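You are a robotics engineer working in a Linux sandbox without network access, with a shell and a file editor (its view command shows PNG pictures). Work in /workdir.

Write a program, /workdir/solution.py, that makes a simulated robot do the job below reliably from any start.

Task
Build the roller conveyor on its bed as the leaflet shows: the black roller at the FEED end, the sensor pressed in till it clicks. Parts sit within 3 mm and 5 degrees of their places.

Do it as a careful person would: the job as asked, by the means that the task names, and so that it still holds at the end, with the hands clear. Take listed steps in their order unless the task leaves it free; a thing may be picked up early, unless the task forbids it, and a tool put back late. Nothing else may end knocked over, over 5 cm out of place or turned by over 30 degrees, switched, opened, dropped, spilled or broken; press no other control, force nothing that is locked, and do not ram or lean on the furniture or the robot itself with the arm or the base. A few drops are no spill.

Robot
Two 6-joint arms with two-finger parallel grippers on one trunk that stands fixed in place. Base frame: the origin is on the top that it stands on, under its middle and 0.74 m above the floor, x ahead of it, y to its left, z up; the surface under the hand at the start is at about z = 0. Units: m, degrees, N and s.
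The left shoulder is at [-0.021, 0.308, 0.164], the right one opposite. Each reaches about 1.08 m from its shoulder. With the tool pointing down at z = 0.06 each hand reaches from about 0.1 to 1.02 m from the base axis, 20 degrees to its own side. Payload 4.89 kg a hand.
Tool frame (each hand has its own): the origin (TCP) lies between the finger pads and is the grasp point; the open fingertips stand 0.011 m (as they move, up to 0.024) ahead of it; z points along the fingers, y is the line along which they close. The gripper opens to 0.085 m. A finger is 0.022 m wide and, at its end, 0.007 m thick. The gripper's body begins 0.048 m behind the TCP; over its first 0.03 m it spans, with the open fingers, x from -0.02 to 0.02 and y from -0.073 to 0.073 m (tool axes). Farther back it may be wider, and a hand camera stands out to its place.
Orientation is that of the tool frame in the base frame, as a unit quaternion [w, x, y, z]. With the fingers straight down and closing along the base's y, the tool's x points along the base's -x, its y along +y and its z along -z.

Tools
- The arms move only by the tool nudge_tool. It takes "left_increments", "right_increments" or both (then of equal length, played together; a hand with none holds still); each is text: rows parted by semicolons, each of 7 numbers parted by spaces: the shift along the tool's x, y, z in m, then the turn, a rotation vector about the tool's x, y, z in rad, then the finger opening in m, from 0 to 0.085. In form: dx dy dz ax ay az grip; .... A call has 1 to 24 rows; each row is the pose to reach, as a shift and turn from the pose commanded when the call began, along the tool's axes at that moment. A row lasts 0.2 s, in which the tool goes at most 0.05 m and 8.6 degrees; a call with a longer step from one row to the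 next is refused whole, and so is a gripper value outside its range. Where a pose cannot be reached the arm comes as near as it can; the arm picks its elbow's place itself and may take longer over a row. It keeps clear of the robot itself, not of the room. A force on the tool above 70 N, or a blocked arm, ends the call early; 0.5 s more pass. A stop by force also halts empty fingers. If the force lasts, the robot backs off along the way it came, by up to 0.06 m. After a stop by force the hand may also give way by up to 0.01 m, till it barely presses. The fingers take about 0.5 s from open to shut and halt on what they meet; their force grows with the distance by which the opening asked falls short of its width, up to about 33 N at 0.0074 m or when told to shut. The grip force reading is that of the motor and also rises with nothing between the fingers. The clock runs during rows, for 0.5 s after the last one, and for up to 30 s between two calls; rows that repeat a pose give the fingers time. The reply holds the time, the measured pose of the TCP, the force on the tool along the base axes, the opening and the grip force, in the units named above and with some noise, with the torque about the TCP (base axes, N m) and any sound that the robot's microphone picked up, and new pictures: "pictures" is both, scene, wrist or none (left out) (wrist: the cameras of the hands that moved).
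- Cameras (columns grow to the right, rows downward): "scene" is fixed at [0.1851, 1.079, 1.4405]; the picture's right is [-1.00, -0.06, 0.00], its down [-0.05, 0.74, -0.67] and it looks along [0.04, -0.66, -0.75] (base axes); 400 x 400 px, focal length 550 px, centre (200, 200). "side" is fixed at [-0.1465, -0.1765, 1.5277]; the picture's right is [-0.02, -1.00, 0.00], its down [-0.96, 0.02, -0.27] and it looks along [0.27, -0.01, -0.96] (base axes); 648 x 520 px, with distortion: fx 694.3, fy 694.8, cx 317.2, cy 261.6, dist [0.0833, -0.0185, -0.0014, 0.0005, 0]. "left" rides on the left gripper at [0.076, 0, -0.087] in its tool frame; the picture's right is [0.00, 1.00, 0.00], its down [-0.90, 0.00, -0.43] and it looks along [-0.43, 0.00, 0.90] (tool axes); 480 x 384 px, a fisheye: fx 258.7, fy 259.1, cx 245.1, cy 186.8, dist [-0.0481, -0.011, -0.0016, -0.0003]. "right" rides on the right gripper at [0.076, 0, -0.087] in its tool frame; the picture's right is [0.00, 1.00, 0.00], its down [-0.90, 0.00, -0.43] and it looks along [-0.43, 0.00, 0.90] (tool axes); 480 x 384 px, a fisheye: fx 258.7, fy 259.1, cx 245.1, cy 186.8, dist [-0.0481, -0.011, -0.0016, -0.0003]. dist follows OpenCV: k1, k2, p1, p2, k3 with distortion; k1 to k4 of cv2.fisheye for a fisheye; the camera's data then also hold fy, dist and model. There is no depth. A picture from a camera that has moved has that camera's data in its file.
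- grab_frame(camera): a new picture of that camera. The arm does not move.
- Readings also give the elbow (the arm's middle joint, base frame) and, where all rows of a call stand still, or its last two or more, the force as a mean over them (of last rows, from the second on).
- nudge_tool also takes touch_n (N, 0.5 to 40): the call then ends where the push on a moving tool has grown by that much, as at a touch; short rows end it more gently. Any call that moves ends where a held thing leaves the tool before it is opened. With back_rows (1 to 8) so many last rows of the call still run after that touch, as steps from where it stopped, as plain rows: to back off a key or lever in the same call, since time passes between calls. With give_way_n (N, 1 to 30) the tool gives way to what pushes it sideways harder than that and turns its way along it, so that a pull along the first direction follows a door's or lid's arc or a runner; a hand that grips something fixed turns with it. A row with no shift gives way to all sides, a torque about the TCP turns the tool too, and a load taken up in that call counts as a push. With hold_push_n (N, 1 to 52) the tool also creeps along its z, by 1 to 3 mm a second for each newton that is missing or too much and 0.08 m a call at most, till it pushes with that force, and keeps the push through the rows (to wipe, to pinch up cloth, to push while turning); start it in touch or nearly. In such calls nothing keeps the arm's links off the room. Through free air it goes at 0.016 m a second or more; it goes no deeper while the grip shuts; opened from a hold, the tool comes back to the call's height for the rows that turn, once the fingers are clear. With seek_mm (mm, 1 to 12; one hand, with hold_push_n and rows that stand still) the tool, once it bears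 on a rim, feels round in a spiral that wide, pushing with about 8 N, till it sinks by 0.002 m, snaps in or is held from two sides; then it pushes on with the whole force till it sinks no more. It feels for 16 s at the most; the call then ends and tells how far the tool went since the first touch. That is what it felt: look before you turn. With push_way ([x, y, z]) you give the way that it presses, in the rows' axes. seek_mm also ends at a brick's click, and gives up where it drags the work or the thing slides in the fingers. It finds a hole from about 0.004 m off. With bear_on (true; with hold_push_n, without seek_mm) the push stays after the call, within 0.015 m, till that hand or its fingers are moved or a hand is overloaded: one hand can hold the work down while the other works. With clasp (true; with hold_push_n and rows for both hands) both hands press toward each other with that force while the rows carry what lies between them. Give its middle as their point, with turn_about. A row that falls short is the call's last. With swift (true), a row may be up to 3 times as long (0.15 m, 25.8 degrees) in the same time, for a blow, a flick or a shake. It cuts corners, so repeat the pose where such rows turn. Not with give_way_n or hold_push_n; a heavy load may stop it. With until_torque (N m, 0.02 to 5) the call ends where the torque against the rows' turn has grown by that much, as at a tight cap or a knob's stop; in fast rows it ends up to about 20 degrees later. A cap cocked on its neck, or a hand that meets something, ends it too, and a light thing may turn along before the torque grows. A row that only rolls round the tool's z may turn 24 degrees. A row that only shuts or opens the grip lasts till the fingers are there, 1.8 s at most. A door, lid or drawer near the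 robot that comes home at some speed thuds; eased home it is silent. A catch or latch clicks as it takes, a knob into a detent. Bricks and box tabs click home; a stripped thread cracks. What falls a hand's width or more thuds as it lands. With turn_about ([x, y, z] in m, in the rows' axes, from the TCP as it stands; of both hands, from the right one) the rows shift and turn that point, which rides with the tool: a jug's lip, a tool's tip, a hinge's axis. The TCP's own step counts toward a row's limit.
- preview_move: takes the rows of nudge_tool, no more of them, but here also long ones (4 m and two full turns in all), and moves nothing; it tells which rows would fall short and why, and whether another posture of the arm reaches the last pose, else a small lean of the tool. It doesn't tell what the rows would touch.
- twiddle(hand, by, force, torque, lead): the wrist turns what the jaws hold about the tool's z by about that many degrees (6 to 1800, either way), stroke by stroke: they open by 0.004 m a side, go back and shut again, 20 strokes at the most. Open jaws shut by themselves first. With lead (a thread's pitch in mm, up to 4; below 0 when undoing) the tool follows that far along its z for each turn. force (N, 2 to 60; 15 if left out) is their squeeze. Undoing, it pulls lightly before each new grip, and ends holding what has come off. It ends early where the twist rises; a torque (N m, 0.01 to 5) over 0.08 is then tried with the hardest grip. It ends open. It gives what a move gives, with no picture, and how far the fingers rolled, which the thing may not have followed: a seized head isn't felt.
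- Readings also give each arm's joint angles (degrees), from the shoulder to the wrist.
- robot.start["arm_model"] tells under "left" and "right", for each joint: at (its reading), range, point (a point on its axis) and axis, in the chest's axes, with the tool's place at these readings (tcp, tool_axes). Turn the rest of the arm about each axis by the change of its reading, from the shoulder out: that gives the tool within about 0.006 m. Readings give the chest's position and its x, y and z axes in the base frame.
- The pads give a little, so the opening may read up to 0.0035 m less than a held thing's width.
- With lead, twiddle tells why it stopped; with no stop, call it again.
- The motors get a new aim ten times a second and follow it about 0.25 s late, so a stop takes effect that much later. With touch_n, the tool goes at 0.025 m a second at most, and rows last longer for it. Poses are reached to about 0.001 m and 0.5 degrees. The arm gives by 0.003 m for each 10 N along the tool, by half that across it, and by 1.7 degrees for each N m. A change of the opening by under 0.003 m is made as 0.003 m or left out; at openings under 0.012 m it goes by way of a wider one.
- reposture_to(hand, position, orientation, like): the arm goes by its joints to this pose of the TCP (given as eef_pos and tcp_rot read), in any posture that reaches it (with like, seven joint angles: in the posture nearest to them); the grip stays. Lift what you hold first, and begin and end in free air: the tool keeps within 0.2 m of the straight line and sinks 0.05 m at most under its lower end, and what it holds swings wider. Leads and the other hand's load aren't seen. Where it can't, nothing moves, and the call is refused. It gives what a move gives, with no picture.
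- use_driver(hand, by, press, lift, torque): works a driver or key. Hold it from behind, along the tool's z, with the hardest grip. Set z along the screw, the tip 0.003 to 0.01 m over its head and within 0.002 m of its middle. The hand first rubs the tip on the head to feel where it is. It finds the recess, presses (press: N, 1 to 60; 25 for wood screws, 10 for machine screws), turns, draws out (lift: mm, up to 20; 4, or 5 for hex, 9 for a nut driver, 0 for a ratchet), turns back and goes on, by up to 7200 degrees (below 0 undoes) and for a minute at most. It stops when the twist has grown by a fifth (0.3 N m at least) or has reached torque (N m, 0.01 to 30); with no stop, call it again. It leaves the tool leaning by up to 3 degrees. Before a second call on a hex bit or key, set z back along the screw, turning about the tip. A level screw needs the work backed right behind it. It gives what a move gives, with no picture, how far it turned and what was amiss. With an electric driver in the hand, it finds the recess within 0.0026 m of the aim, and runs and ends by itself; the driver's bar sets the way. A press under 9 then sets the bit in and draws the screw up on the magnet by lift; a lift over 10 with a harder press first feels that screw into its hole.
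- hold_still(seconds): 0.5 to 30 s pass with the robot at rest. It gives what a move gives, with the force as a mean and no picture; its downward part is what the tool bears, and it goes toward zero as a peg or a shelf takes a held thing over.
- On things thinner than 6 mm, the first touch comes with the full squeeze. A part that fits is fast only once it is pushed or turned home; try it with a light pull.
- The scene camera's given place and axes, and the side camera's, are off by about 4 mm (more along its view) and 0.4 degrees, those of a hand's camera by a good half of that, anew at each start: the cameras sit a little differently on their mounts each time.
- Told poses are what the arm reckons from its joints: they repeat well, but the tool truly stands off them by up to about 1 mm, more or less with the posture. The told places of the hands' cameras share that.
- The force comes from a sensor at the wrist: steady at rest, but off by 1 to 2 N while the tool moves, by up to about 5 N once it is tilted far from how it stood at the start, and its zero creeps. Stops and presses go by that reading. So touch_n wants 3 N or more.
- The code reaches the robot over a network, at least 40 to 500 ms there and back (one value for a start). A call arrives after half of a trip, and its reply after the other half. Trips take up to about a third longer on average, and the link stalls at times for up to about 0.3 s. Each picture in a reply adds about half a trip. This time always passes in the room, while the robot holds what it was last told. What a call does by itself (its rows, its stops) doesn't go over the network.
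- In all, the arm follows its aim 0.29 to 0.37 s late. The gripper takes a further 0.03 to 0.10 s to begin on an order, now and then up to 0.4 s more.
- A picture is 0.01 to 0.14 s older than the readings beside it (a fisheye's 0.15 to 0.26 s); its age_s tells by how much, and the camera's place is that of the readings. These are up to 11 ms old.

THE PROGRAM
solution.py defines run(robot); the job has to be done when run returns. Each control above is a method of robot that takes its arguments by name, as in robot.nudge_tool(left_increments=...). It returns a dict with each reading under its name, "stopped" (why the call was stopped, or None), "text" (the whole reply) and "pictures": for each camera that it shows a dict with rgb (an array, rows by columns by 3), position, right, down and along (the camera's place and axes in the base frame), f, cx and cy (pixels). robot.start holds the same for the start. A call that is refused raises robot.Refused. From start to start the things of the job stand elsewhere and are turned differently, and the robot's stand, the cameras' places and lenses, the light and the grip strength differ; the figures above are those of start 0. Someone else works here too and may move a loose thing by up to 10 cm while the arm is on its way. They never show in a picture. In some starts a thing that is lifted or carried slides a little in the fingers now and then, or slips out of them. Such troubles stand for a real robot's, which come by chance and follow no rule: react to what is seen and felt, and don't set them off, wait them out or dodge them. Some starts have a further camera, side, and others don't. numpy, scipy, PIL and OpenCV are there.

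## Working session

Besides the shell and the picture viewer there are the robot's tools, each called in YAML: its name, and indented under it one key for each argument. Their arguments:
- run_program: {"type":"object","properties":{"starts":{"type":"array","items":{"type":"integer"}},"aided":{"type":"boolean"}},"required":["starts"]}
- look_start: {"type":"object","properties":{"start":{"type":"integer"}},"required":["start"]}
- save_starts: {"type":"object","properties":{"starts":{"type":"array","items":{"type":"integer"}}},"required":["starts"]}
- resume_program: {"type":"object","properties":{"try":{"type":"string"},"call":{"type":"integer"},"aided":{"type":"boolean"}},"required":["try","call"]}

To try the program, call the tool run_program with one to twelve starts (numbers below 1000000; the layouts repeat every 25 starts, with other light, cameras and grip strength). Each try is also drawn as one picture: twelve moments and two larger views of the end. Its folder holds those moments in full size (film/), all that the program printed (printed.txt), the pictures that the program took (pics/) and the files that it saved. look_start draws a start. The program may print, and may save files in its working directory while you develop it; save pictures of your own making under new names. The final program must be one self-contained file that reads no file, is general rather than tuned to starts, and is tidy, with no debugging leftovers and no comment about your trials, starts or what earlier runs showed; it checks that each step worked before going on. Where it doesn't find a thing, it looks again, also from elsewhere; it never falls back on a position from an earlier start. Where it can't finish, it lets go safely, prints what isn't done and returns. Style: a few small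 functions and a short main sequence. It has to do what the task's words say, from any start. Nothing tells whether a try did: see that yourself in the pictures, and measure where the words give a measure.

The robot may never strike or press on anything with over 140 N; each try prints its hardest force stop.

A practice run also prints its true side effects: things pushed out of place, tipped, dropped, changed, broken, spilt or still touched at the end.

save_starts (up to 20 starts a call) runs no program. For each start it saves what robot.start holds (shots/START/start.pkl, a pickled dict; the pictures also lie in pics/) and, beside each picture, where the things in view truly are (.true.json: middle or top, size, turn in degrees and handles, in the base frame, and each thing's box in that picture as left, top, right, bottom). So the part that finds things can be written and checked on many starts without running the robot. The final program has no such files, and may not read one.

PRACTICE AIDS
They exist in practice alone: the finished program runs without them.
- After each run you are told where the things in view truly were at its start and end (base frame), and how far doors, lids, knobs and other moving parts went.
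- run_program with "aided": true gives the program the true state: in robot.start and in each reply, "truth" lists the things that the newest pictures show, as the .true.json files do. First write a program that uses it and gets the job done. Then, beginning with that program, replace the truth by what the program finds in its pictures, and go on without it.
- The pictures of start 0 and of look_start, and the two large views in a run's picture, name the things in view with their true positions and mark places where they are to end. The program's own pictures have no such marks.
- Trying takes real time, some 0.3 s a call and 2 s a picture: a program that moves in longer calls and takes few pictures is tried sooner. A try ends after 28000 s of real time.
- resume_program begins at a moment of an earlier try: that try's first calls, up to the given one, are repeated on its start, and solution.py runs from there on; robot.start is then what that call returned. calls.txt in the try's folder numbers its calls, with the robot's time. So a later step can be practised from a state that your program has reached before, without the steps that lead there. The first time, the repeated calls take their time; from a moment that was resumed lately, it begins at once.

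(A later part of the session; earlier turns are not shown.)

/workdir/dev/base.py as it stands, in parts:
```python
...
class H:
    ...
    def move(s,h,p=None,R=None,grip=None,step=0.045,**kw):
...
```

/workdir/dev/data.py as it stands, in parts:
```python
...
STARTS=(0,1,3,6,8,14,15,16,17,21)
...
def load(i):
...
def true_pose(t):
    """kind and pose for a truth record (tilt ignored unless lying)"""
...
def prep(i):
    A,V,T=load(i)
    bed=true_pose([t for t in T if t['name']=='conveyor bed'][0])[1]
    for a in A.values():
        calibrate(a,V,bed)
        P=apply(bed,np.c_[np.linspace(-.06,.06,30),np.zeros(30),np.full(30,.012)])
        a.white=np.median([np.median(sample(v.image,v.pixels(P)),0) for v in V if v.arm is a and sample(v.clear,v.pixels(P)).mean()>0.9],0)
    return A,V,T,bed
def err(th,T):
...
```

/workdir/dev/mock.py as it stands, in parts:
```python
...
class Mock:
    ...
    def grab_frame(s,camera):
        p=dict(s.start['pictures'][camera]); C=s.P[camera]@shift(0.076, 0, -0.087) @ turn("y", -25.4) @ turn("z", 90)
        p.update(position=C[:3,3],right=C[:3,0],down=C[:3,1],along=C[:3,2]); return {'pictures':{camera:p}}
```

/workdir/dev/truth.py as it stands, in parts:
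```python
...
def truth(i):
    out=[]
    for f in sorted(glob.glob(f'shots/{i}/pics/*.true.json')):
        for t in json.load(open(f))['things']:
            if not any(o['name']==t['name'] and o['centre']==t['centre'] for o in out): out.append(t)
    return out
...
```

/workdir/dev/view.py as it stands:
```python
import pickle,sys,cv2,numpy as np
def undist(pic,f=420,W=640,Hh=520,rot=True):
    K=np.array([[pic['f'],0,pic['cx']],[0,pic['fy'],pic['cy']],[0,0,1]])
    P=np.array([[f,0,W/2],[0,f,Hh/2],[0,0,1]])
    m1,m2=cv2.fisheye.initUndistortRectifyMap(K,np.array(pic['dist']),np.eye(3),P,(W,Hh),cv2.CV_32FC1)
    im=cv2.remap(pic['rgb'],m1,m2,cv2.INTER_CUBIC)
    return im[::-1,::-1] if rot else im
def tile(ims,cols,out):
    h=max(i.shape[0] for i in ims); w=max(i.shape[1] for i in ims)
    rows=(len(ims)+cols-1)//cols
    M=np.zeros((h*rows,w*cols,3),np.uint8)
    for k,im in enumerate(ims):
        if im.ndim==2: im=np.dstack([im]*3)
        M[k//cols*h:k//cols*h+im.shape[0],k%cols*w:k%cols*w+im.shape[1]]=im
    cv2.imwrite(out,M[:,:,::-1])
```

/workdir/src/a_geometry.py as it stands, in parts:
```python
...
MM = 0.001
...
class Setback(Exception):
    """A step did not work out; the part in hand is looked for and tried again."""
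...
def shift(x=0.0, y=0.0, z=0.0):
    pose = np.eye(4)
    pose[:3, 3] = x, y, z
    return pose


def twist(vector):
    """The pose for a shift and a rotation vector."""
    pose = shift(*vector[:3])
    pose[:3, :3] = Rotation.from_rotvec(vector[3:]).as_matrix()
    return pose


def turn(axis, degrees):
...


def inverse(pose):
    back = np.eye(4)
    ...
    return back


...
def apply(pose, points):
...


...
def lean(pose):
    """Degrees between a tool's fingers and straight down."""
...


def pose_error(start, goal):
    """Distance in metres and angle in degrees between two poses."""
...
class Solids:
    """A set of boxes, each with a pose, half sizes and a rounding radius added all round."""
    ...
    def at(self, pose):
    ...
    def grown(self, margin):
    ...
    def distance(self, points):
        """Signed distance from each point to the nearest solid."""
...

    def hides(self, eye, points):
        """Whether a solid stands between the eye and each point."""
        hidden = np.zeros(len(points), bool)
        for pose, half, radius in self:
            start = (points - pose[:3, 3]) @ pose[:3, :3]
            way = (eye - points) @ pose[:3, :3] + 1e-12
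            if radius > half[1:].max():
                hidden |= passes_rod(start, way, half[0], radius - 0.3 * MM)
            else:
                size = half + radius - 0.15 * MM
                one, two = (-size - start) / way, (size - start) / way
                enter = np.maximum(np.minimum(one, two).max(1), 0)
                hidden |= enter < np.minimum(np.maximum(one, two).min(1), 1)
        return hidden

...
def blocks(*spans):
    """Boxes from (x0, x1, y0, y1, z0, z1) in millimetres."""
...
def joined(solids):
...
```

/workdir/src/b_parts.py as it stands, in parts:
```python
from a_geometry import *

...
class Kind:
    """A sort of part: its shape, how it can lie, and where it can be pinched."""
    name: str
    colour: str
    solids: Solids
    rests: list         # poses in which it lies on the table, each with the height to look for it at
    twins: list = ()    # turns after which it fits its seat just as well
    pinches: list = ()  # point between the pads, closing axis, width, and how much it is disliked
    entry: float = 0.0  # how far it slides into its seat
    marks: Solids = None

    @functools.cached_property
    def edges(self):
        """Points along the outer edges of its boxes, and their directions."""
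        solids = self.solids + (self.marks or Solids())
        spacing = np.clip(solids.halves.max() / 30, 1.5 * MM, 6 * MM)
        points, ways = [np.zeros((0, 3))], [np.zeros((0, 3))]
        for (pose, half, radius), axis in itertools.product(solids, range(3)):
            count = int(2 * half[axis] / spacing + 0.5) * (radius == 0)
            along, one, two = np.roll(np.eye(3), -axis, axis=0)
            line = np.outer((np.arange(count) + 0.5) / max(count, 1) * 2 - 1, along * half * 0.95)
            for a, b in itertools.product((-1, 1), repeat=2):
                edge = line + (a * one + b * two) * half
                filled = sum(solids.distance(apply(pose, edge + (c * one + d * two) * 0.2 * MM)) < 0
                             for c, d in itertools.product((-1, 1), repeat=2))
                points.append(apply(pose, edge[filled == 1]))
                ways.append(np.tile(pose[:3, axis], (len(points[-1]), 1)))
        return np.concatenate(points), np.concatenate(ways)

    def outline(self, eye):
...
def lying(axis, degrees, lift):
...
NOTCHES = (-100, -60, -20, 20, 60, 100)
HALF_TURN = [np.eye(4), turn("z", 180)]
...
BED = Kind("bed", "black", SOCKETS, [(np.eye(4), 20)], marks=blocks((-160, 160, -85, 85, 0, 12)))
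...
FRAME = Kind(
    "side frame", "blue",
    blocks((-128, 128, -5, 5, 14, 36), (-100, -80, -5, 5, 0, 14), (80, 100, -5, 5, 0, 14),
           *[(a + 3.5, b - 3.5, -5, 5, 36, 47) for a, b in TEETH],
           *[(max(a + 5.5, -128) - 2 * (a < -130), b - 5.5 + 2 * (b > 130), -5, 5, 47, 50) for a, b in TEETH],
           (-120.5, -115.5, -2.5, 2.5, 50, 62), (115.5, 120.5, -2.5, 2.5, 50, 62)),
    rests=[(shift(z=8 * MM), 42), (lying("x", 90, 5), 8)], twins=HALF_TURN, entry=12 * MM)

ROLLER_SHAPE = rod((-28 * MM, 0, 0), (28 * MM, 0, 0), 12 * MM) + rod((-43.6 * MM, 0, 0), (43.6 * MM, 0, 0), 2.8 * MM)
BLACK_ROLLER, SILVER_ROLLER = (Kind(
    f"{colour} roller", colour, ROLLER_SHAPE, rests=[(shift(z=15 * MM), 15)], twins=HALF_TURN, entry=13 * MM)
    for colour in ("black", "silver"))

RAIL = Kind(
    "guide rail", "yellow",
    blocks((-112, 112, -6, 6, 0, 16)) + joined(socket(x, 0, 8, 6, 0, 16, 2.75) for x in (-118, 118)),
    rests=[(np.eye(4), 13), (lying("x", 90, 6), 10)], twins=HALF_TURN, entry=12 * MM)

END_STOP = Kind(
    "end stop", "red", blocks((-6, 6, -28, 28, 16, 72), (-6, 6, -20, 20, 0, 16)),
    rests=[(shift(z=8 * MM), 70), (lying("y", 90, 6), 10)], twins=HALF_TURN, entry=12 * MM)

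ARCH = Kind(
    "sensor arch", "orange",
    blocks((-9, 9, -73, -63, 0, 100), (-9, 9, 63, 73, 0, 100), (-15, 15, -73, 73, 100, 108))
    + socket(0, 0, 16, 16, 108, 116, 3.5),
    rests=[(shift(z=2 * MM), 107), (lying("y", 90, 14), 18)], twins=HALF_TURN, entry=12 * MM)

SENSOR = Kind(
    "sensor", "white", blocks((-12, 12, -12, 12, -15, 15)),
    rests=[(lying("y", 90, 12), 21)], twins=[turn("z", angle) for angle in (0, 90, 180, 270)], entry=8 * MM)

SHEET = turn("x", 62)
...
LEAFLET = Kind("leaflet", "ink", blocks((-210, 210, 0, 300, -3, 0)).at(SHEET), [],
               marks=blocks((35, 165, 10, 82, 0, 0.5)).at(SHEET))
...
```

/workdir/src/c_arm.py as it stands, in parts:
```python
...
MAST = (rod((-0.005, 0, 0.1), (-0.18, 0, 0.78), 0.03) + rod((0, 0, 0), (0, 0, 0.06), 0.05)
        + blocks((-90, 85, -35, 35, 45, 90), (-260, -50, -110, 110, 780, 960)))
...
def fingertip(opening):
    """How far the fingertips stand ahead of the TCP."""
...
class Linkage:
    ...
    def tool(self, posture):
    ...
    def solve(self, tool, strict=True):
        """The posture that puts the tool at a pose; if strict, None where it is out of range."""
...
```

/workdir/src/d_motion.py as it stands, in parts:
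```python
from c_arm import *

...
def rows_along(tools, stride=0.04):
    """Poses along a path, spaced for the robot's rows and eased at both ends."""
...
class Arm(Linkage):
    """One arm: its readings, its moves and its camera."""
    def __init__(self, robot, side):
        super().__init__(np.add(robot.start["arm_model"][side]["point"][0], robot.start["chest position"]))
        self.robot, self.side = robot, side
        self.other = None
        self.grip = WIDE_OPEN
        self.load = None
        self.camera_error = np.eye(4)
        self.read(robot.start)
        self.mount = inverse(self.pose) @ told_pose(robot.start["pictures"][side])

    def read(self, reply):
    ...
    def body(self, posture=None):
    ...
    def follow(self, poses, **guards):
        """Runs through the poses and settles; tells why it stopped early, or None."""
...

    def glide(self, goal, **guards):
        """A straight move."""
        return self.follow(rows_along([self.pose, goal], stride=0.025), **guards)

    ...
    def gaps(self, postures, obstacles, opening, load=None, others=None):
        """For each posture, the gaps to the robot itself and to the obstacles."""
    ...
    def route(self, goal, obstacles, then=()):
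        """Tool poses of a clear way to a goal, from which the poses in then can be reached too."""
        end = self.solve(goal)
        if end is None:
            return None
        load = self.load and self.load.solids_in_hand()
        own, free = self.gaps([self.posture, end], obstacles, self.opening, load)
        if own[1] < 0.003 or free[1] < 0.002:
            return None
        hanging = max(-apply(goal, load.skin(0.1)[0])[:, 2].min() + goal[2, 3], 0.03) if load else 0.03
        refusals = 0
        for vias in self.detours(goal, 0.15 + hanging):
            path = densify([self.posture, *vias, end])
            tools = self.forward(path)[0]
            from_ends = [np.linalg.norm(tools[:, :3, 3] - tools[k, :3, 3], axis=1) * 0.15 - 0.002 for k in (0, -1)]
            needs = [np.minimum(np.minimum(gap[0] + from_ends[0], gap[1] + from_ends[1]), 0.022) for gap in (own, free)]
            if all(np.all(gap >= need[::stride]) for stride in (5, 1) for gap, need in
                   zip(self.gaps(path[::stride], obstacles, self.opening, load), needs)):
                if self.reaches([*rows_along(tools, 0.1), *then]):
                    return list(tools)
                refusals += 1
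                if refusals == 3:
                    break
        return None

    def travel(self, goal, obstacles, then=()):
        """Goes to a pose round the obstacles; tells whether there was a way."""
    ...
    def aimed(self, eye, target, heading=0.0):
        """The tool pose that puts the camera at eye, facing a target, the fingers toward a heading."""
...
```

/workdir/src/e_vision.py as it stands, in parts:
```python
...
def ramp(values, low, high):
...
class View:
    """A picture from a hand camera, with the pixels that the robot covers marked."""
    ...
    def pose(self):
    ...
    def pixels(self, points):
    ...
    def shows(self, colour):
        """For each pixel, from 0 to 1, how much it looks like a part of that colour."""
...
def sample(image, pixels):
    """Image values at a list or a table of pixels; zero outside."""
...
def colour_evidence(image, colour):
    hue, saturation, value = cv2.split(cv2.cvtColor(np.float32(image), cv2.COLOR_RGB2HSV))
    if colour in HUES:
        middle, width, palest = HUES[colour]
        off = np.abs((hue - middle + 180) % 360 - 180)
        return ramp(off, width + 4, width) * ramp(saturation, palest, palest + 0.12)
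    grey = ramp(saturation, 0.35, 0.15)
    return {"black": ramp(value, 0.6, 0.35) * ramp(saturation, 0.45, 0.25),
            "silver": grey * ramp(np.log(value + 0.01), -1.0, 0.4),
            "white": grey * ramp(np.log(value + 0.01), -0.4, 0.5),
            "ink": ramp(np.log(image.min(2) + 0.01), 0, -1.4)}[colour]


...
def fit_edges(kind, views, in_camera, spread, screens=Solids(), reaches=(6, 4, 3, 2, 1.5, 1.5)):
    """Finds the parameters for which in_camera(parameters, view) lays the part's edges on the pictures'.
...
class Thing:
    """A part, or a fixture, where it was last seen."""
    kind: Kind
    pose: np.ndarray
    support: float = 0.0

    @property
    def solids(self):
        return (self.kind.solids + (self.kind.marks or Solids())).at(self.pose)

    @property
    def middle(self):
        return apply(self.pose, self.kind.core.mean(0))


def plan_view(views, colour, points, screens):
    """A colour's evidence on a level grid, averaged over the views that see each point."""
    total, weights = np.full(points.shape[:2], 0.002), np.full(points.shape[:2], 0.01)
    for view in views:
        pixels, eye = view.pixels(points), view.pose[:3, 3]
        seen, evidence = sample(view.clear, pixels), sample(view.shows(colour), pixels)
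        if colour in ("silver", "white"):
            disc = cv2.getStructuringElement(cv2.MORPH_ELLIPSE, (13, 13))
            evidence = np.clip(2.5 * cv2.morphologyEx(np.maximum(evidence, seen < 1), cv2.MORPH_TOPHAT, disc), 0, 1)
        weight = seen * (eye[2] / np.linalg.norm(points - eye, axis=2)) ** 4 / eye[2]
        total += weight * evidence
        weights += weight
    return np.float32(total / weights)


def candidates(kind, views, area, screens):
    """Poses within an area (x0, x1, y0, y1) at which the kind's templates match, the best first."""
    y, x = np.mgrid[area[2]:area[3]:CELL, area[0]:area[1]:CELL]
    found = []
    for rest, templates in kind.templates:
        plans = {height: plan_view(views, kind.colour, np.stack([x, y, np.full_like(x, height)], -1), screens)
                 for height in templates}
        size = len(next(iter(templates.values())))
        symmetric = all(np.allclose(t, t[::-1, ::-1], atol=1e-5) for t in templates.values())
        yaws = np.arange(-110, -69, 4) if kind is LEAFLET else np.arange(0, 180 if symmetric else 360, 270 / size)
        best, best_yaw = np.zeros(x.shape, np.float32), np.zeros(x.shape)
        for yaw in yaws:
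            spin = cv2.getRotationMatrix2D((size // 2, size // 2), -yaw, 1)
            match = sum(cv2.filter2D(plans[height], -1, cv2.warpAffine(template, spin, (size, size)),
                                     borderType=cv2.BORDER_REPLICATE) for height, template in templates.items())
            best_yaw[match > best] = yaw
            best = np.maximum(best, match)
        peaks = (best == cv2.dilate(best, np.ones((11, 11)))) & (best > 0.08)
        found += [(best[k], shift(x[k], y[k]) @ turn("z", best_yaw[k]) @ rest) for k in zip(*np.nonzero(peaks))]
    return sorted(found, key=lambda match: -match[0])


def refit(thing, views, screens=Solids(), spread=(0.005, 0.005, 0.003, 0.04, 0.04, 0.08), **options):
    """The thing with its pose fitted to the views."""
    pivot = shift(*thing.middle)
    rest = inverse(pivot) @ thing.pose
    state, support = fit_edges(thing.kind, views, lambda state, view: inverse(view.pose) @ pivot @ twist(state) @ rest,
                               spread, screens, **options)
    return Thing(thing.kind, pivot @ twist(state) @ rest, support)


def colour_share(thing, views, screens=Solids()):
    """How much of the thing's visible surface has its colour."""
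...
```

```bash
cd /workdir; cat > dev/t5.py <<'E'
from data import *
from view import tile
ims=[]
for i in [int(a) for a in sys.argv[1:]] or STARTS:
    A,V,T,bed=prep(i)
    area=(bed[0,3]-.36,bed[0,3]+.42,bed[1,3]-.72,bed[1,3]+.72)
    L=[t for t in T if t['name']=='leaflet'][0]
    known=blocks((-160,160,-85,85,0,30)).at(bed)+blocks((-215,215,-110,200,0,300)).at(shift(*L['centre'][:2])@turn('z',L['yaw']))
    for t in T:
        k,p=true_pose(t)
        if k and k is not SILVER_ROLLER: known=known+k.solids.at(p)
    k=SILVER_ROLLER; out=[]
    for sc,p in candidates(k,V,area,Solids()):
        if known.distance(apply(p,k.core)).min()<-0.002: continue
        th0=Thing(k,p); th=refit(th0,V); e=err(th,T)
        out.append(f'[{sc:.2f} s{th.support:.2f} {e[0]:.1f}]' if e[0]<20 else f'({sc:.2f} s{th.support:.2f} @{th.pose[0,3]:.2f},{th.pose[1,3]:.2f})')
        if len(out)==8: break
    print(i,*out)
    y,x=np.mgrid[area[2]:area[3]:CELL, area[0]:area[1]:CELL]
    ims.append(np.uint8(plan_view(V,'silver',np.stack([x,y,0*x+.015],-1),None).T[::-1,::-1]*255))
tile(ims,3,'v.png')
E
cd dev; python t5.py
```

```text
0 [0.68 s0.81 1.4] [0.62 s0.73 1.8] [0.51 s0.46 4.2] [0.49 s0.75 1.8] (0.39 s0.27 @0.31,0.06) [0.17 s0.65 1.8] (0.16 s0.30 @0.73,-0.40) (0.13 s0.24 @0.50,-0.12)
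1 [0.71 s0.67 7.2] [0.71 s0.75 5.8] [0.66 s0.69 1.2] [0.63 s0.73 1.1] [0.37 s0.55 1.9] (0.17 s0.23 @0.73,-0.26) (0.16 s0.31 @0.67,0.27) (0.11 s0.05 @0.11,-0.49)
3 [0.69 s0.75 2.5] [0.65 s0.74 1.7] [0.62 s0.72 0.9] [0.60 s0.40 5.2] [0.53 s0.69 2.2] (0.23 s0.37 @0.73,0.28) (0.20 s0.22 @0.31,-0.45) (0.12 s0.23 @0.67,0.36)
6 [0.75 s0.72 1.7] [0.74 s0.79 0.7] [0.60 s0.65 2.0] [0.56 s0.47 5.7] [0.48 s0.57 1.8] (0.13 s0.11 @-0.05,-0.10) (0.13 s0.34 @0.10,0.36) (0.12 s0.04 @-0.05,-0.07)
8 [0.70 s0.81 1.3] [0.64 s0.70 3.2] [0.62 s0.81 1.9] [0.61 s0.70 2.1] [0.56 s0.78 1.4] (0.17 s0.27 @0.30,-0.18) (0.16 s0.31 @0.29,0.66) (0.13 s0.26 @0.32,0.65)
14 [0.66 s0.75 1.4] [0.65 s0.68 1.2] [0.61 s0.72 1.3] [0.56 s0.65 0.5] (0.33 s0.41 @0.24,-0.31) [0.31 s0.47 7.3] (0.21 s0.20 @-0.05,-0.07) (0.16 s0.24 @-0.06,0.26)
15 [0.66 s0.78 0.9] [0.60 s0.79 1.8] [0.57 s0.82 1.5] [0.50 s0.75 1.0] (0.25 s0.41 @0.71,-0.67) (0.25 s0.31 @0.68,-0.64) [0.22 s0.40 8.4] (0.20 s0.22 @0.73,-0.06)
16 [0.72 s0.72 1.1] [0.71 s0.70 1.2] [0.64 s0.73 1.7] [0.57 s0.53 3.0] [0.32 s0.51 1.4] (0.24 s0.49 @0.23,0.50) (0.17 s0.16 @-0.05,-0.08) (0.13 s0.36 @0.40,0.55)
17 [0.72 s0.68 1.4] [0.69 s0.75 1.6] [0.64 s0.71 1.0] [0.57 s0.80 2.1] [0.53 s0.50 4.4] (0.39 s0.34 @0.27,-0.32) (0.34 s0.32 @0.32,-0.21) (0.29 s0.26 @0.73,0.27)
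21 [0.67 s0.72 0.9] [0.64 s0.65 5.1] [0.63 s0.69 1.2] [0.57 s0.57 1.0] (0.52 s0.40 @0.06,-0.28) (0.29 s0.35 @-0.10,-0.07) [0.21 s0.46 1.3] (0.19 s0.36 @0.44,0.45)
```

View /workdir/dev/v.png

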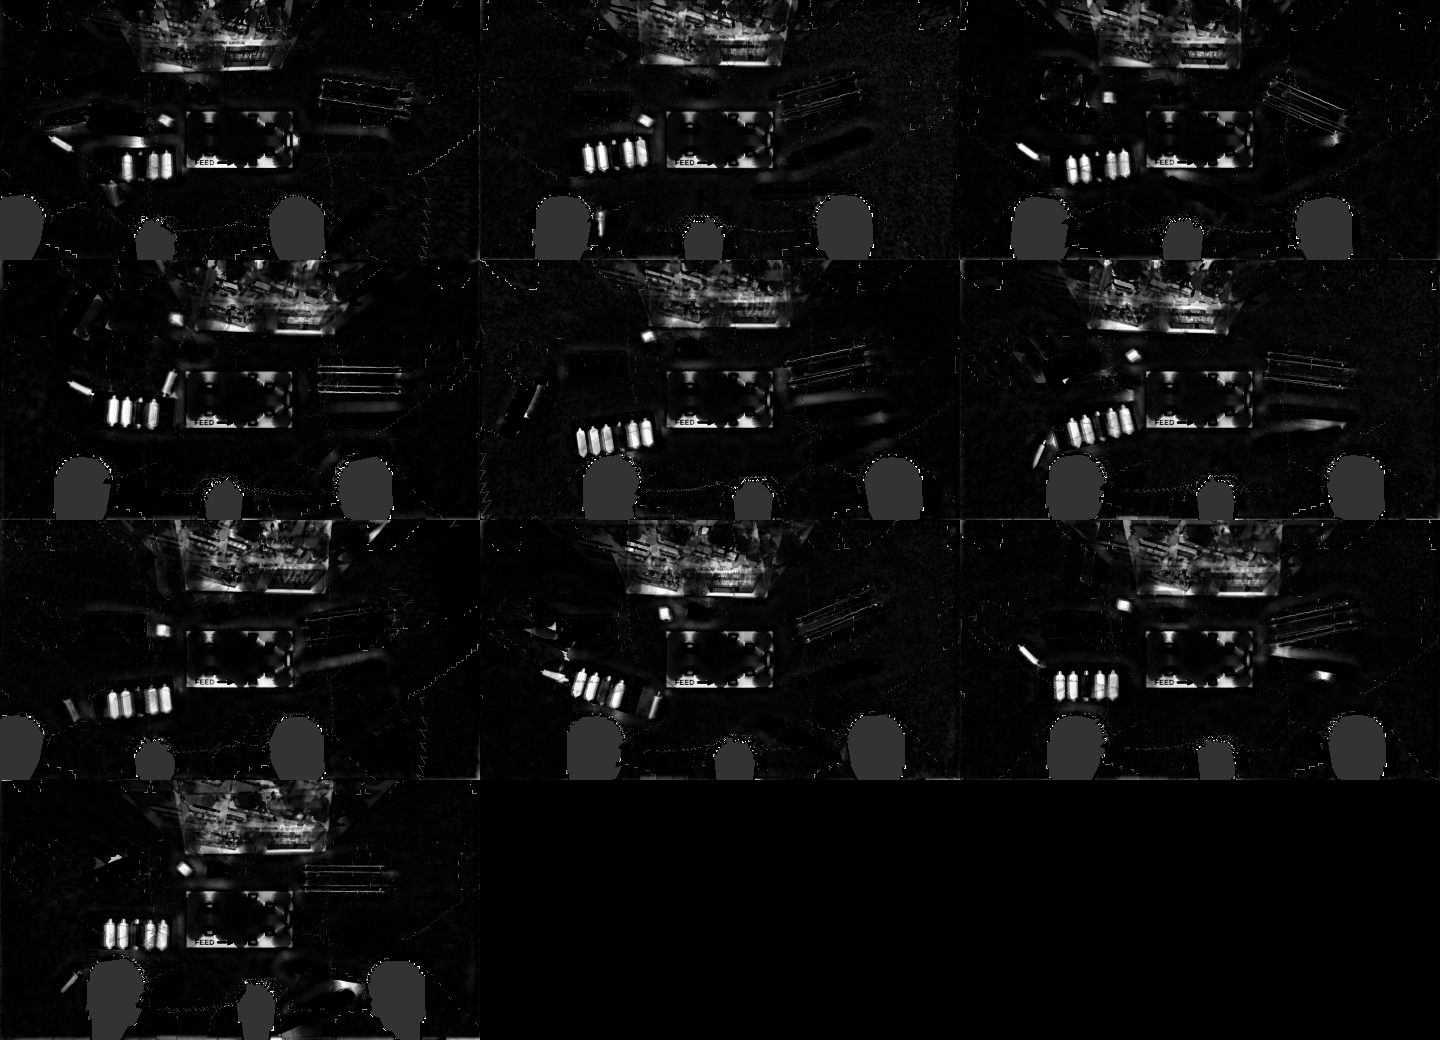

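```bash
cd /workdir; python - <<'E'
p='src/b_parts.py'
s=open(p).read()
s=s.replace('''    pinches: list = ()  # point between the pads, closing axis, width, and how much it is disliked
''','''    pinches: list = ()  # point between the pads, closing axis, width, depths past the point, and cost
''')
s=s.replace('''    @functools.cached_property
    def templates(self):''','''    @functools.cached_property
    def grasps(self):
        """Each way to hold it: a cost, the tool's pose in the part's axes, and the width."""
        headings = {"x": turn("z", 90), "y": np.eye(4), "z": turn("x", 90)}
        return [(cost + 0.25 * rank, shift(*np.multiply(point, MM)) @ headings[axis] @ turn("y", angle) @ flip
                 @ shift(z=depth * MM - fingertip(width * MM)), width * MM)
                for point, axis, width, depths, cost in self.pinches for rank, depth in enumerate(depths)
                for angle in range(0, 360, 15) for flip in HALF_TURN]

    @functools.cached_property
    def templates(self):''')
s=s.replace("from a_geometry import *","from c_arm import *")
s=s.replace('''(lying("x", 90, 5), 8)], twins=HALF_TURN, entry=12 * MM)''','''(lying("x", 90, 5), 8)], twins=HALF_TURN, entry=12 * MM,
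    pinches=[((x, 0, 36), "y", 10, (14, 6), abs(x) / 50) for x in (0, -40, 40, -80, 80)])''')
s=s.replace('''rests=[(shift(z=15 * MM), 15)], twins=HALF_TURN, entry=13 * MM)
''','''rests=[(shift(z=15 * MM), 15)], twins=HALF_TURN, entry=13 * MM,
    pinches=[((x, 0, 0), "y", 24, (5, 1, -2), abs(x) / 20) for x in (0, -14, 14)])
''')
s=s.replace('''(lying("x", 90, 6), 10)], twins=HALF_TURN, entry=12 * MM)''','''(lying("x", 90, 6), 10)], twins=HALF_TURN, entry=12 * MM,
    pinches=[((x, 0, 8), "y", 12, (5, 2, -1), abs(x) / 80) for x in (0, -40, 40, -80, 80)])''')
s=s.replace('''(lying("y", 90, 6), 10)], twins=HALF_TURN, entry=12 * MM)''','''(lying("y", 90, 6), 10)], twins=HALF_TURN, entry=12 * MM,
    pinches=[((0, 0, 58), "x", 12, (12, 6), 0)])''')
s=s.replace('''(lying("y", 90, 14), 18)], twins=HALF_TURN, entry=12 * MM)''','''(lying("y", 90, 14), 18)], twins=HALF_TURN, entry=12 * MM,
    pinches=[((0, 0, 108), "x", 32, (10, 5), 0)] + [((0, y, 104), "x", 30, (9,), 1) for y in (-40, 40)]
    + [((0, y, z), "y", 10, (8, 4), 2) for y in (-68, 68) for z in (60, 72, 82)])''')
s=s.replace('''for angle in (0, 90, 180, 270)], entry=8 * MM)''','''for angle in (0, 90, 180, 270)], entry=8 * MM,
    pinches=[((0, 0, z), axis, 24, (8, 4, 0), (z - 2) / 20) for z in (2, 5.5, 8) for axis in "xy"])''')
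open(p,'w').write(s)

p='src/e_vision.py'
s=open(p).read()
s=s.replace('''"silver": grey * ramp(np.log(value + 0.01), -1.0, 0.4),''','''"vivid": cv2.dilate(ramp(saturation, 0.56, 0.62), np.ones((7, 7))),
            "silver": grey * ramp(np.log(value + 0.01), -1.0, 0.7),''')
s=s.replace('''            disc = cv2.getStructuringElement(cv2.MORPH_ELLIPSE, (13, 13))
            evidence = np.clip(2.5 * cv2.morphologyEx(np.maximum(evidence, seen < 1), cv2.MORPH_TOPHAT, disc), 0, 1)
''','''            seen *= 1 - sample(view.shows("vivid"), pixels)
            disc = cv2.getStructuringElement(cv2.MORPH_ELLIPSE, (13, 13))
            evidence = np.clip(3 * cv2.morphologyEx(np.maximum(evidence, seen < 0.9), cv2.MORPH_TOPHAT, disc), 0, 1)
''')
s=s.replace("def plan_view(views, colour, points, screens):","def plan_view(views, colour, points):")
s=s.replace("def candidates(kind, views, area, screens):","def candidates(kind, views, area):")
s=s.replace("np.full_like(x, height)], -1), screens)","np.full_like(x, height)], -1))")
s=s.replace('''    support: float = 0.0
''','''    support: float = 0.0            # the share of its edges that the pictures bore out
    views: list = field(default_factory=list)
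''')
s=s.replace("return Thing(thing.kind, pivot @ twist(state) @ rest, support)","return Thing(thing.kind, pivot @ twist(state) @ rest, support, views)")
s+='''

def nearest_views(views, point, count):
    """The closest views that have a clear sight of the point's surroundings."""
    around = point + 0.03 * np.array([[0, 0, 0], [1, 0, 0], [-1, 0, 0], [0, 1, 0], [0, -1, 0]])
    views = [view for view in views if sample(view.clear, view.pixels(around)).mean() > 0.3]
    return sorted(views, key=lambda view: np.linalg.norm(view.pose[:3, 3] - point))[:count]


def find(kind, count, views, area, known=Solids()):
    """Up to so many things of a kind that the views show apart from what is known, the surest first."""
    found, tries = [], 0
    for match, pose in candidates(kind, views, area):
        guess = Thing(kind, pose)
        if np.mean(known.distance(apply(pose, kind.core)) < 0) > 0.15:
            continue
        thing = refit(guess, nearest_views(views, guess.middle, 8), known)
        share = colour_share(thing, thing.views, known)
        if thing.support > 0.35 and share > {"silver": 0.25, "white": 0.25, "ink": 0.1}.get(kind.colour, 0.6):
            found.append((thing.support + (match if kind.colour in ("silver", "white") else share), thing))
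        tries += 1
        if tries == count * len(kind.templates) + 4:
            break
    things = []
    for _, thing in sorted(found, key=lambda entry: -entry[0]):
        if all(other.solids.distance(apply(thing.pose, kind.core)).min() > 0 for other in things):
            things.append(thing)
    return things[:count]
'''
open(p,'w').write(s)

p='src/d_motion.py'
s=open(p).read()
s=s.replace("self.load.solids_in_hand()","self.load.solids")
s=s.replace('''        self.camera_error = np.eye(4)
''','''        self.camera_error = np.eye(4)
        self.white = np.median(robot.start["pictures"][side]["rgb"][40:200, 120:360], axis=(0, 1)) * 1.2
''')
s=s.replace('''    def glide(self, goal, **guards):
        """A straight move."""
        return self.follow(rows_along([self.pose, goal], stride=0.025), **guards)''','''    def glide(self, goal, stride=0.025, **guards):
        """A straight move."""
        return self.follow(rows_along([self.pose, goal], stride), **guards)''')
open(p,'w').write(s)
E
cat > src/f_cell.py <<'E'
from e_vision import *


# ---------------------------------------------------------------- the workplace

KIT = {FRAME: 2, RAIL: 2, END_STOP: 1, ARCH: 1, BLACK_ROLLER: 1, SENSOR: 1, SILVER_ROLLER: 5}
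TABLE = blocks((-1000, 1500, -1500, 1500, -100, 0))
WALLS = blocks((410, 900, -1500, 1500, 0, 2000), (-1000, 900, -1200, -735, 0, 2000))
UNSEEN_ROOM = blocks((-500, 900, -1000, 1200, -50, 140), (560, 700, -600, 400, 0, 220),
                     (680, 900, -1000, 1200, 0, 1500), (-500, 900, -900, -640, 0, 1500))
TENT = blocks((-210, 210, 0, 300, -40, 0)).at(SHEET) + blocks((-210, 210, 120, 195, 0, 230))
PARK_HEADINGS = (0.3, 1.2, -0.5, 2.0)


class Cell:
    """The two arms, their pictures, and where everything was last seen."""

    def __init__(self, robot):
        self.robot = robot
        self.arms = left, right = Arm(robot, "left"), Arm(robot, "right")
        left.other, right.other = right, left
        self.views, self.loose, self.placed = [], [], []
        self.bed = self.leaflet = None

    def things(self, but=None):
        """The solids of everything on the table."""
        fixtures = [self.bed.solids, TENT.at(self.leaflet.pose).grown(0.01)]
        return joined(fixtures + [thing.solids for thing in self.loose + self.placed if thing is not but])

    def obstacles(self, but=None, floor=0.0):
        if self.leaflet is None:
            return UNSEEN_ROOM
        return TABLE.grown(floor) + WALLS.at(shift(*self.bed.pose[:2, 3])) + self.things(but)

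    def go(self, arm, goal, then=()):
        """Travels to a pose, well above the parts' low wooden holders; tells whether there was a way."""
        return arm.travel(goal, self.obstacles(floor=0.018), then)

    def snap(self, arm):
        picture = self.robot.grab_frame(camera=arm.side)["pictures"][arm.side]
        self.views.append(View(picture, arm, (arm.body() + arm.other.body() + MAST).grown(0.001)))
        return self.views[-1]

    def park(self, arm, heading=PARK_HEADINGS[0]):
        goal = arm.tool(park_posture(arm, heading))
        if pose_error(arm.pose, goal)[0] > 0.01 and not self.go(arm, goal):
            raise Setback(f"the {arm.side} arm finds no way to its parking place")

    def survey(self, height=0.45, ahead=0.38):
        """Pictures of the whole table, from two stations for each arm."""
        inner, outer = sorted(self.arms, key=lambda arm: abs(arm.pose[1, 3]))
        views = []
        for arm, y in (outer, 0.48), (inner, 0.16), (inner, 0.48), (outer, 0.16):
            for reach in 0.21, -0.09:
                if self.go(arm, arm.aimed((ahead, y * arm.mirror, height), (ahead + reach, y * arm.mirror, 0))):
                    views.append(self.snap(arm))
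        return views

    def calibrate(self, arm):
        """Measures how the camera really sits on its mount, and its white, from several rolls over the bed."""
        self.park(arm.other)
        posture = arm.solve(shift(*self.bed.pose[:2, 3], 0.19) @ turn("y", 180), strict=False)
        for roll in -2.3, -0.8, 0.8, 2.3:
            if self.go(arm, arm.tool([*posture[:5], roll])):
                self.snap(arm)
        views, bed = [view for view in self.views if view.arm is arm], self.bed.pose
        state, support = fit_edges(
            BED, views, lambda state, view: inverse(view.told @ twist(state[6:])) @ bed @ twist(state[:6]),
            [0.01, 0.01, 0.0005, 0.002, 0.002, 0.05, 0.003, 0.003, 0.004, 0.005, 0.005, 0.005],
            reaches=(8, 6, 4, 3, 2, 1.5, 1.5, 1.5))
        if support < 0.5:
            raise Setback(f"the {arm.side} camera cannot be checked on the bed")
        arm.camera_error, self.bed.pose = twist(state[6:]), bed @ twist(state[:6])
        bare = apply(self.bed.pose, np.linspace((-0.06, 0, 0.012), (0.06, 0, 0.012), 30))
        arm.white = np.median([sample(view.image, view.pixels(bare)) for view in views[-3:]], axis=(0, 1))
        for view in views:
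            view.evidence.clear()

    def explore(self):
        """Finds the bed, the leaflet and the parts."""
        for arm in self.arms:
            arm.glide(shift(z=max(0.36 - arm.pose[2, 3], 0.001)) @ arm.pose)
        for height, ahead in (0.45, 0.38), (0.52, 0.33), (0.42, 0.42):
            self.survey(height, ahead)
            beds = find(BED, 1, self.views, (0.05, 0.6, -0.6, 0.6))
            leaflets = find(LEAFLET, 1, self.views, (0.25, 0.8, -0.7, 0.7))
            if beds and leaflets:
                self.bed, self.leaflet = beds[0], leaflets[0]
                break
        else:
            raise Setback("the bed and the leaflet are not in sight")
        self.loose = find(ARCH, 1, self.views, self.table_area())
        for arm in sorted(self.arms, key=lambda arm: abs(arm.pose[1, 3])):
            self.calibrate(arm)
        self.loose = []
        for kind, count in KIT.items():
            self.loose += find(kind, count, self.views, self.table_area(), self.things() + self.bed.solids.grown(0.015))

    def table_area(self):
        x, y = self.bed.pose[:2, 3]
        return x - 0.36, x + 0.42, y - 0.72, y + 0.72

    def look_at(self, point, count=2, distance=0.13, arms=None):
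        """Close pictures of a point, from directions well apart."""
        views = []
        for arm in arms or sorted(self.arms, key=lambda arm: abs(np.linalg.norm(arm.shoulder - point) - 0.42)):
            aims = [shift(*point) @ turn("z", yaw) @ turn(axis, tilt) @ turn("y", 180) @ shift(-0.03, 0, -distance)
                    for yaw in range(0, 360, 45) for axis, tilt in
                    (("y", 0), ("y", -25), ("y", 20), ("x", 30), ("x", -30), ("y", -45))]
            aims = [(aim, arm.solve(aim)) for aim in aims if arm.solve(aim) is not None]
            if aims:
                self.park(arm.other)
                own, free = arm.gaps([posture for _, posture in aims], self.obstacles(), arm.opening)
                blockers = arm.other.body() + arm.foot + MAST + self.things().grown(-0.004).above(point[2] + 0.03)
                aims = [(aim, posture) for (aim, posture), gap in zip(aims, np.minimum(own, free))
                        if gap > 0.02 and not blockers.hides((aim @ arm.mount)[:3, 3], point[None])[0]]
            for _ in range(5):
                if len(views) < count and aims:
                    def cost(entry):
                        eye = (entry[0] @ arm.mount)[:3, 3]
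                        apart = min([np.linalg.norm(eye - view.pose[:3, 3]) for view in views] + [0.14])
                        return lean(entry[0]) / 40 + np.abs(entry[1] - arm.posture).max() / 4 - apart / 0.04
                    aims.sort(key=cost)
                    if self.go(arm, aims.pop(0)[0]):
                        views.append(self.snap(arm))
            if len(views) == count:
                break
        return views


def park_posture(arm, heading):
    return np.array([heading * arm.mirror, -0.25, 1.6, 0, 0, 0])
E
cat > src/g_plan.py <<'E'
from f_cell import *


# ---------------------------------------------------------------- choosing a grasp

STANDOFF = 0.045
HEADROOM = 0.012


@dataclass
class Transfer:
    """How one arm takes a part to its seat."""
    arm: Arm
    grasp: np.ndarray    # the tool in the part's axes
    twin: np.ndarray     # the part in its seat's axes
    width: float
    opening: float = 0.0
    release: float = 0.0
    park: float = 0.0


def rolled_up(part):
    """The turns about a roller's own axis at which it may be taken; for other parts, no turn."""
    if part.kind.solids is not ROLLER_SHAPE:
        return [np.eye(4)]
    upright = np.degrees(np.arctan2(-part.pose[2, 1], part.pose[2, 2]))
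    return [turn("x", upright + roll) for roll in (0, -15, 15, -30, 30, -45, 45)]


def clearance(arm, tool, rise, obstacles, width, others):
    """The widest safe opening at a tool pose, and the gaps that remain on the ways in and out; or None."""
    tools = [tool, tool @ shift(z=-0.015), tool @ shift(z=-STANDOFF), shift(z=rise / 2) @ tool, shift(z=rise) @ tool]
    postures = [arm.solve(pose) for pose in tools]
    if any(posture is None for posture in postures):
        return None
    for spare, need in (0.022, 0.002), (0.012, 0.002), (0.007, 0.001), (0.0045, -0.0005):
        own, free = arm.gaps(postures, obstacles, width + spare, others=others)
        if own.min() < -0.01 or free.min() < -0.012:
            return None
        if own.min() > 0.006 and free[:3].min() > need:
            return width + spare, own.min(), free[:3].min()
    return None


def transfers(cell, part, seat):
    """The workable ways to carry a part to a seat, about the best first."""
    options = []
    for (cost, grasp, width), roll, twin in itertools.product(part.kind.grasps, rolled_up(part), part.kind.twins):
        pick, place = part.pose @ roll @ grasp, seat @ twin @ grasp
        if lean(pick) < 62 and lean(place) < 92:
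            for arm in cell.arms:
                postures = arm.solve(pick), arm.solve(place)
                if postures[0] is not None and postures[1] is not None:
                    strain = sum(abs(p[5]) / 8 + abs(p[2] - 2) ** 2 / 2 for p in postures)
                    options.append((cost + lean(pick) / 25 + lean(place) / 35 + strain, arm, grasp, roll, twin, width))
    options.sort(key=lambda option: option[0])
    around_part = cell.obstacles()
    around_seat = cell.obstacles(but=part)
    for park in PARK_HEADINGS:
        parked = {arm: arm.other.body(park_posture(arm.other, park)) for arm in cell.arms}
        ready = []
        for cost, arm, grasp, roll, twin, width in options:
            while ready and ready[0][0] < cost:
                yield ready.pop(0)[1]
            rise = part.kind.entry + HEADROOM
            pick = clearance(arm, part.pose @ roll @ grasp, rise, around_part, width, parked[arm])
            place = pick and clearance(arm, seat @ twin @ grasp, rise, around_seat + part.kind.solids.at(seat @ twin),
                                       width, parked[arm])
            if place:
                cost += 2 * ramp(min(pick[1], place[1]), 0.025, 0.005) + 0.5 * ramp(min(pick[2], place[2]), 0.003, 0)
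                ready.append((cost, Transfer(arm, roll @ grasp, twin @ inverse(roll), width, pick[0], place[0], park)))
                ready.sort(key=lambda entry: entry[0])
        yield from (transfer for _, transfer in ready)
E
python - <<'E'
p='/workdir/src/a_geometry.py'
s=open(p).read()
s=s.replace('''    def hides(self''','''    def above(self, height):
        """The solids whose middles are higher than that."""
        keep = self.poses[:, 2, 3] > height
        return Solids(self.poses[keep], self.halves[keep], self.radii[keep])

    def hides(self''')
open(p,'w').write(s)
E
cat > dev/t6.py <<'E'
# planner on the true layouts
from data import *
from g_plan import *
from truth import truth
from mock import Mock
import os,time; os.chdir('/workdir')
beds={}
for i in [int(a) for a in sys.argv[1:]] or range(25):
    T=truth(i)
    if i in STARTS: T=load(i)[2]
    N={t['name']:t for t in T}
    if 'conveyor bed' not in N or 'leaflet' not in N: print(i,'incomplete',len(T)); continue
    c=Cell(Mock(i)); c.bed=Thing(*true_pose(N['conveyor bed'])); L=N['leaflet']
    c.leaflet=Thing(LEAFLET,shift(*L['centre'][:2])@turn('z',L['yaw'])@shift(0,-0.096))
    for t in T:
        k,p=true_pose(t)
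        if t['name']=='sensor arch' and t['tilt']>60: p=shift(*t['centre'])@turn('z',t['yaw'])@turn('y',86)@shift(z=-.058)
        if k and k is not BED: c.loose.append(Thing(k,p))
    B=c.bed.pose; out=[]; t0=time.time()
    steps=[(FRAME,shift(0,y,.012)) for y in(.04,-.04)]+[(BLACK_ROLLER if x==-100 else SILVER_ROLLER,shift(x*MM,0,.051)@turn('z',90)) for x in NOTCHES]+[(RAIL,shift(0,y,.062)) for y in(.04,-.04)]+[(END_STOP,shift(.145,0,.012)),(ARCH,shift(.04,0,.012)),(SENSOR,shift(.04,0,.135))]
    for k,S in steps:
        P=[t for t in c.loose if t.kind is k]
        if not P: out.append(k.name[:3]+'?')
        else:
            p=P[0]; tr=next(transfers(c,p,B@S),None); c.loose.remove(p)
            out.append(k.name[:3]+(f':{tr.arm.side[0]}{lean(p.pose@tr.grasp):.0f}/{lean(B@S@tr.twin@tr.grasp):.0f}'+(f'p{tr.park}' if tr.park!=0.3 else '') if tr else f':NONE{p.pose[:2,3]}'))
        c.placed.append(Thing(k,B@S))
    print(i,f'{time.time()-t0:.0f}s',*out,flush=True)
E
cd dev; timeout 550 python t6.py
```

```text
0 7s sid:r0/0 sid:r0/0 bla:r0/0 sil:r0/0 sil:r0/0 sil:r15/0 sil:l0/0 sil:r0/0 gui:r15/15 gui:r0/0 end:r0/0 sen:r0/0 sen:l15/75
1 11s sid:r0/0 sid:r0/0 bla:l0/0 sil:l0/0 sil:r0/0 sil:l30/0 sil:r0/0 sil:r0/0 gui:r15/15 gui:l0/0 end:r0/0 sen:l0/0 sen:l15/75
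2 incomplete 16
3 10s sid:r0/0 sid:r0/0 bla:l0/0 sil:l0/0 sil:r0/0 sil:l15/0 sil:r15/15 sil:l15/0 gui:l0/0 gui:l0/0 end:l0/0 sen:l11/75 sen:l15/75
4 incomplete 16
5 incomplete 16
6 6s sid:r0/0 sid:r0/0 bla:l0/0 sil:l0/0 sil:l0/0 sil:l0/0 sil:r0/0 sil:l0/0 gui:l0/0 gui:r0/0 end:r0/0 sen:l0/0 sen:r0/90
7 incomplete 16
8 14s sid:r0/0 sid:r0/0 bla:r15/15 sil:r15/15 sil:l21/15 sil:l21/15 sil:l33/30 sil:r21/15 gui:r15/15 gui:l0/0 end:l0/0 sen:l0/0 sen:l15/75
9 incomplete 16
10 incomplete 16
11 incomplete 16
12 11s sid:r0/0 sid:r0/0 bla:r15/15 sil:l30/30 sil:l15/0 sil:l0/0 sil:r0/0 sil:r21/15 gui:r15/15 gui:r0/0 end:l0/0 sen:l0/0 sen:l15/75
13 incomplete 16
14 8s sid:r0/0 sid:r0/0 bla:r0/0 sil:r0/0 sil:l0/0 sil:l30/0 sil:r0/0 sil:r0/0 gui:r0/0 gui:l0/0 end:l0/0 sen:l0/0 sen:l15/75
15 6s sid:r0/0 sid:r0/0 bla:r0/0 sil:r0/0 sil:r0/0 sil:l15/0 sil:r0/0 sil:r0/0 gui:r0/0 gui:r0/0 end:r0/0 sen:r0/0 sen:l15/75
16 8s sid:r0/0 sid:r0/0 bla:r0/0 sil:r15/15 sil:l15/0 sil:l0/0 sil:l15/15 sil:r0/0 gui:r0/0 gui:l0/0 end:r0/0 sen:l0/0 sen:l15/75
17 7s sid:r0/0 sid:r0/0 bla:r0/0 sil:r0/0 sil:l15/0 sil:l0/0 sil:l15/15 sil:r0/0 gui:r15/15 gui:l0/0 end:l0/0 sen:l0/0 sen:l15/75
18 incomplete 16
19 8s sid:r0/0 sid:r0/0 bla:r0/0 sil:r0/0 sil:l15/0 sil:l15/0 sil:l15/15 sil:r0/0 gui:r0/0 gui:r0/0 end:l0/0 sen:l0/0 sen:l15/75
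20 incomplete 16
21 16s sid:r0/0 sid:r0/0 bla:r0/0 sil:r15/15 sil:l15/0 sil:l30/0 sil:r0/0 sil:r0/0 gui:r0/0 gui:r0/0 end:r0/0 sen:l0/0 sen:NONE[0.409 0.213]
22 incomplete 16
23 incomplete 16
24 incomplete 16
```

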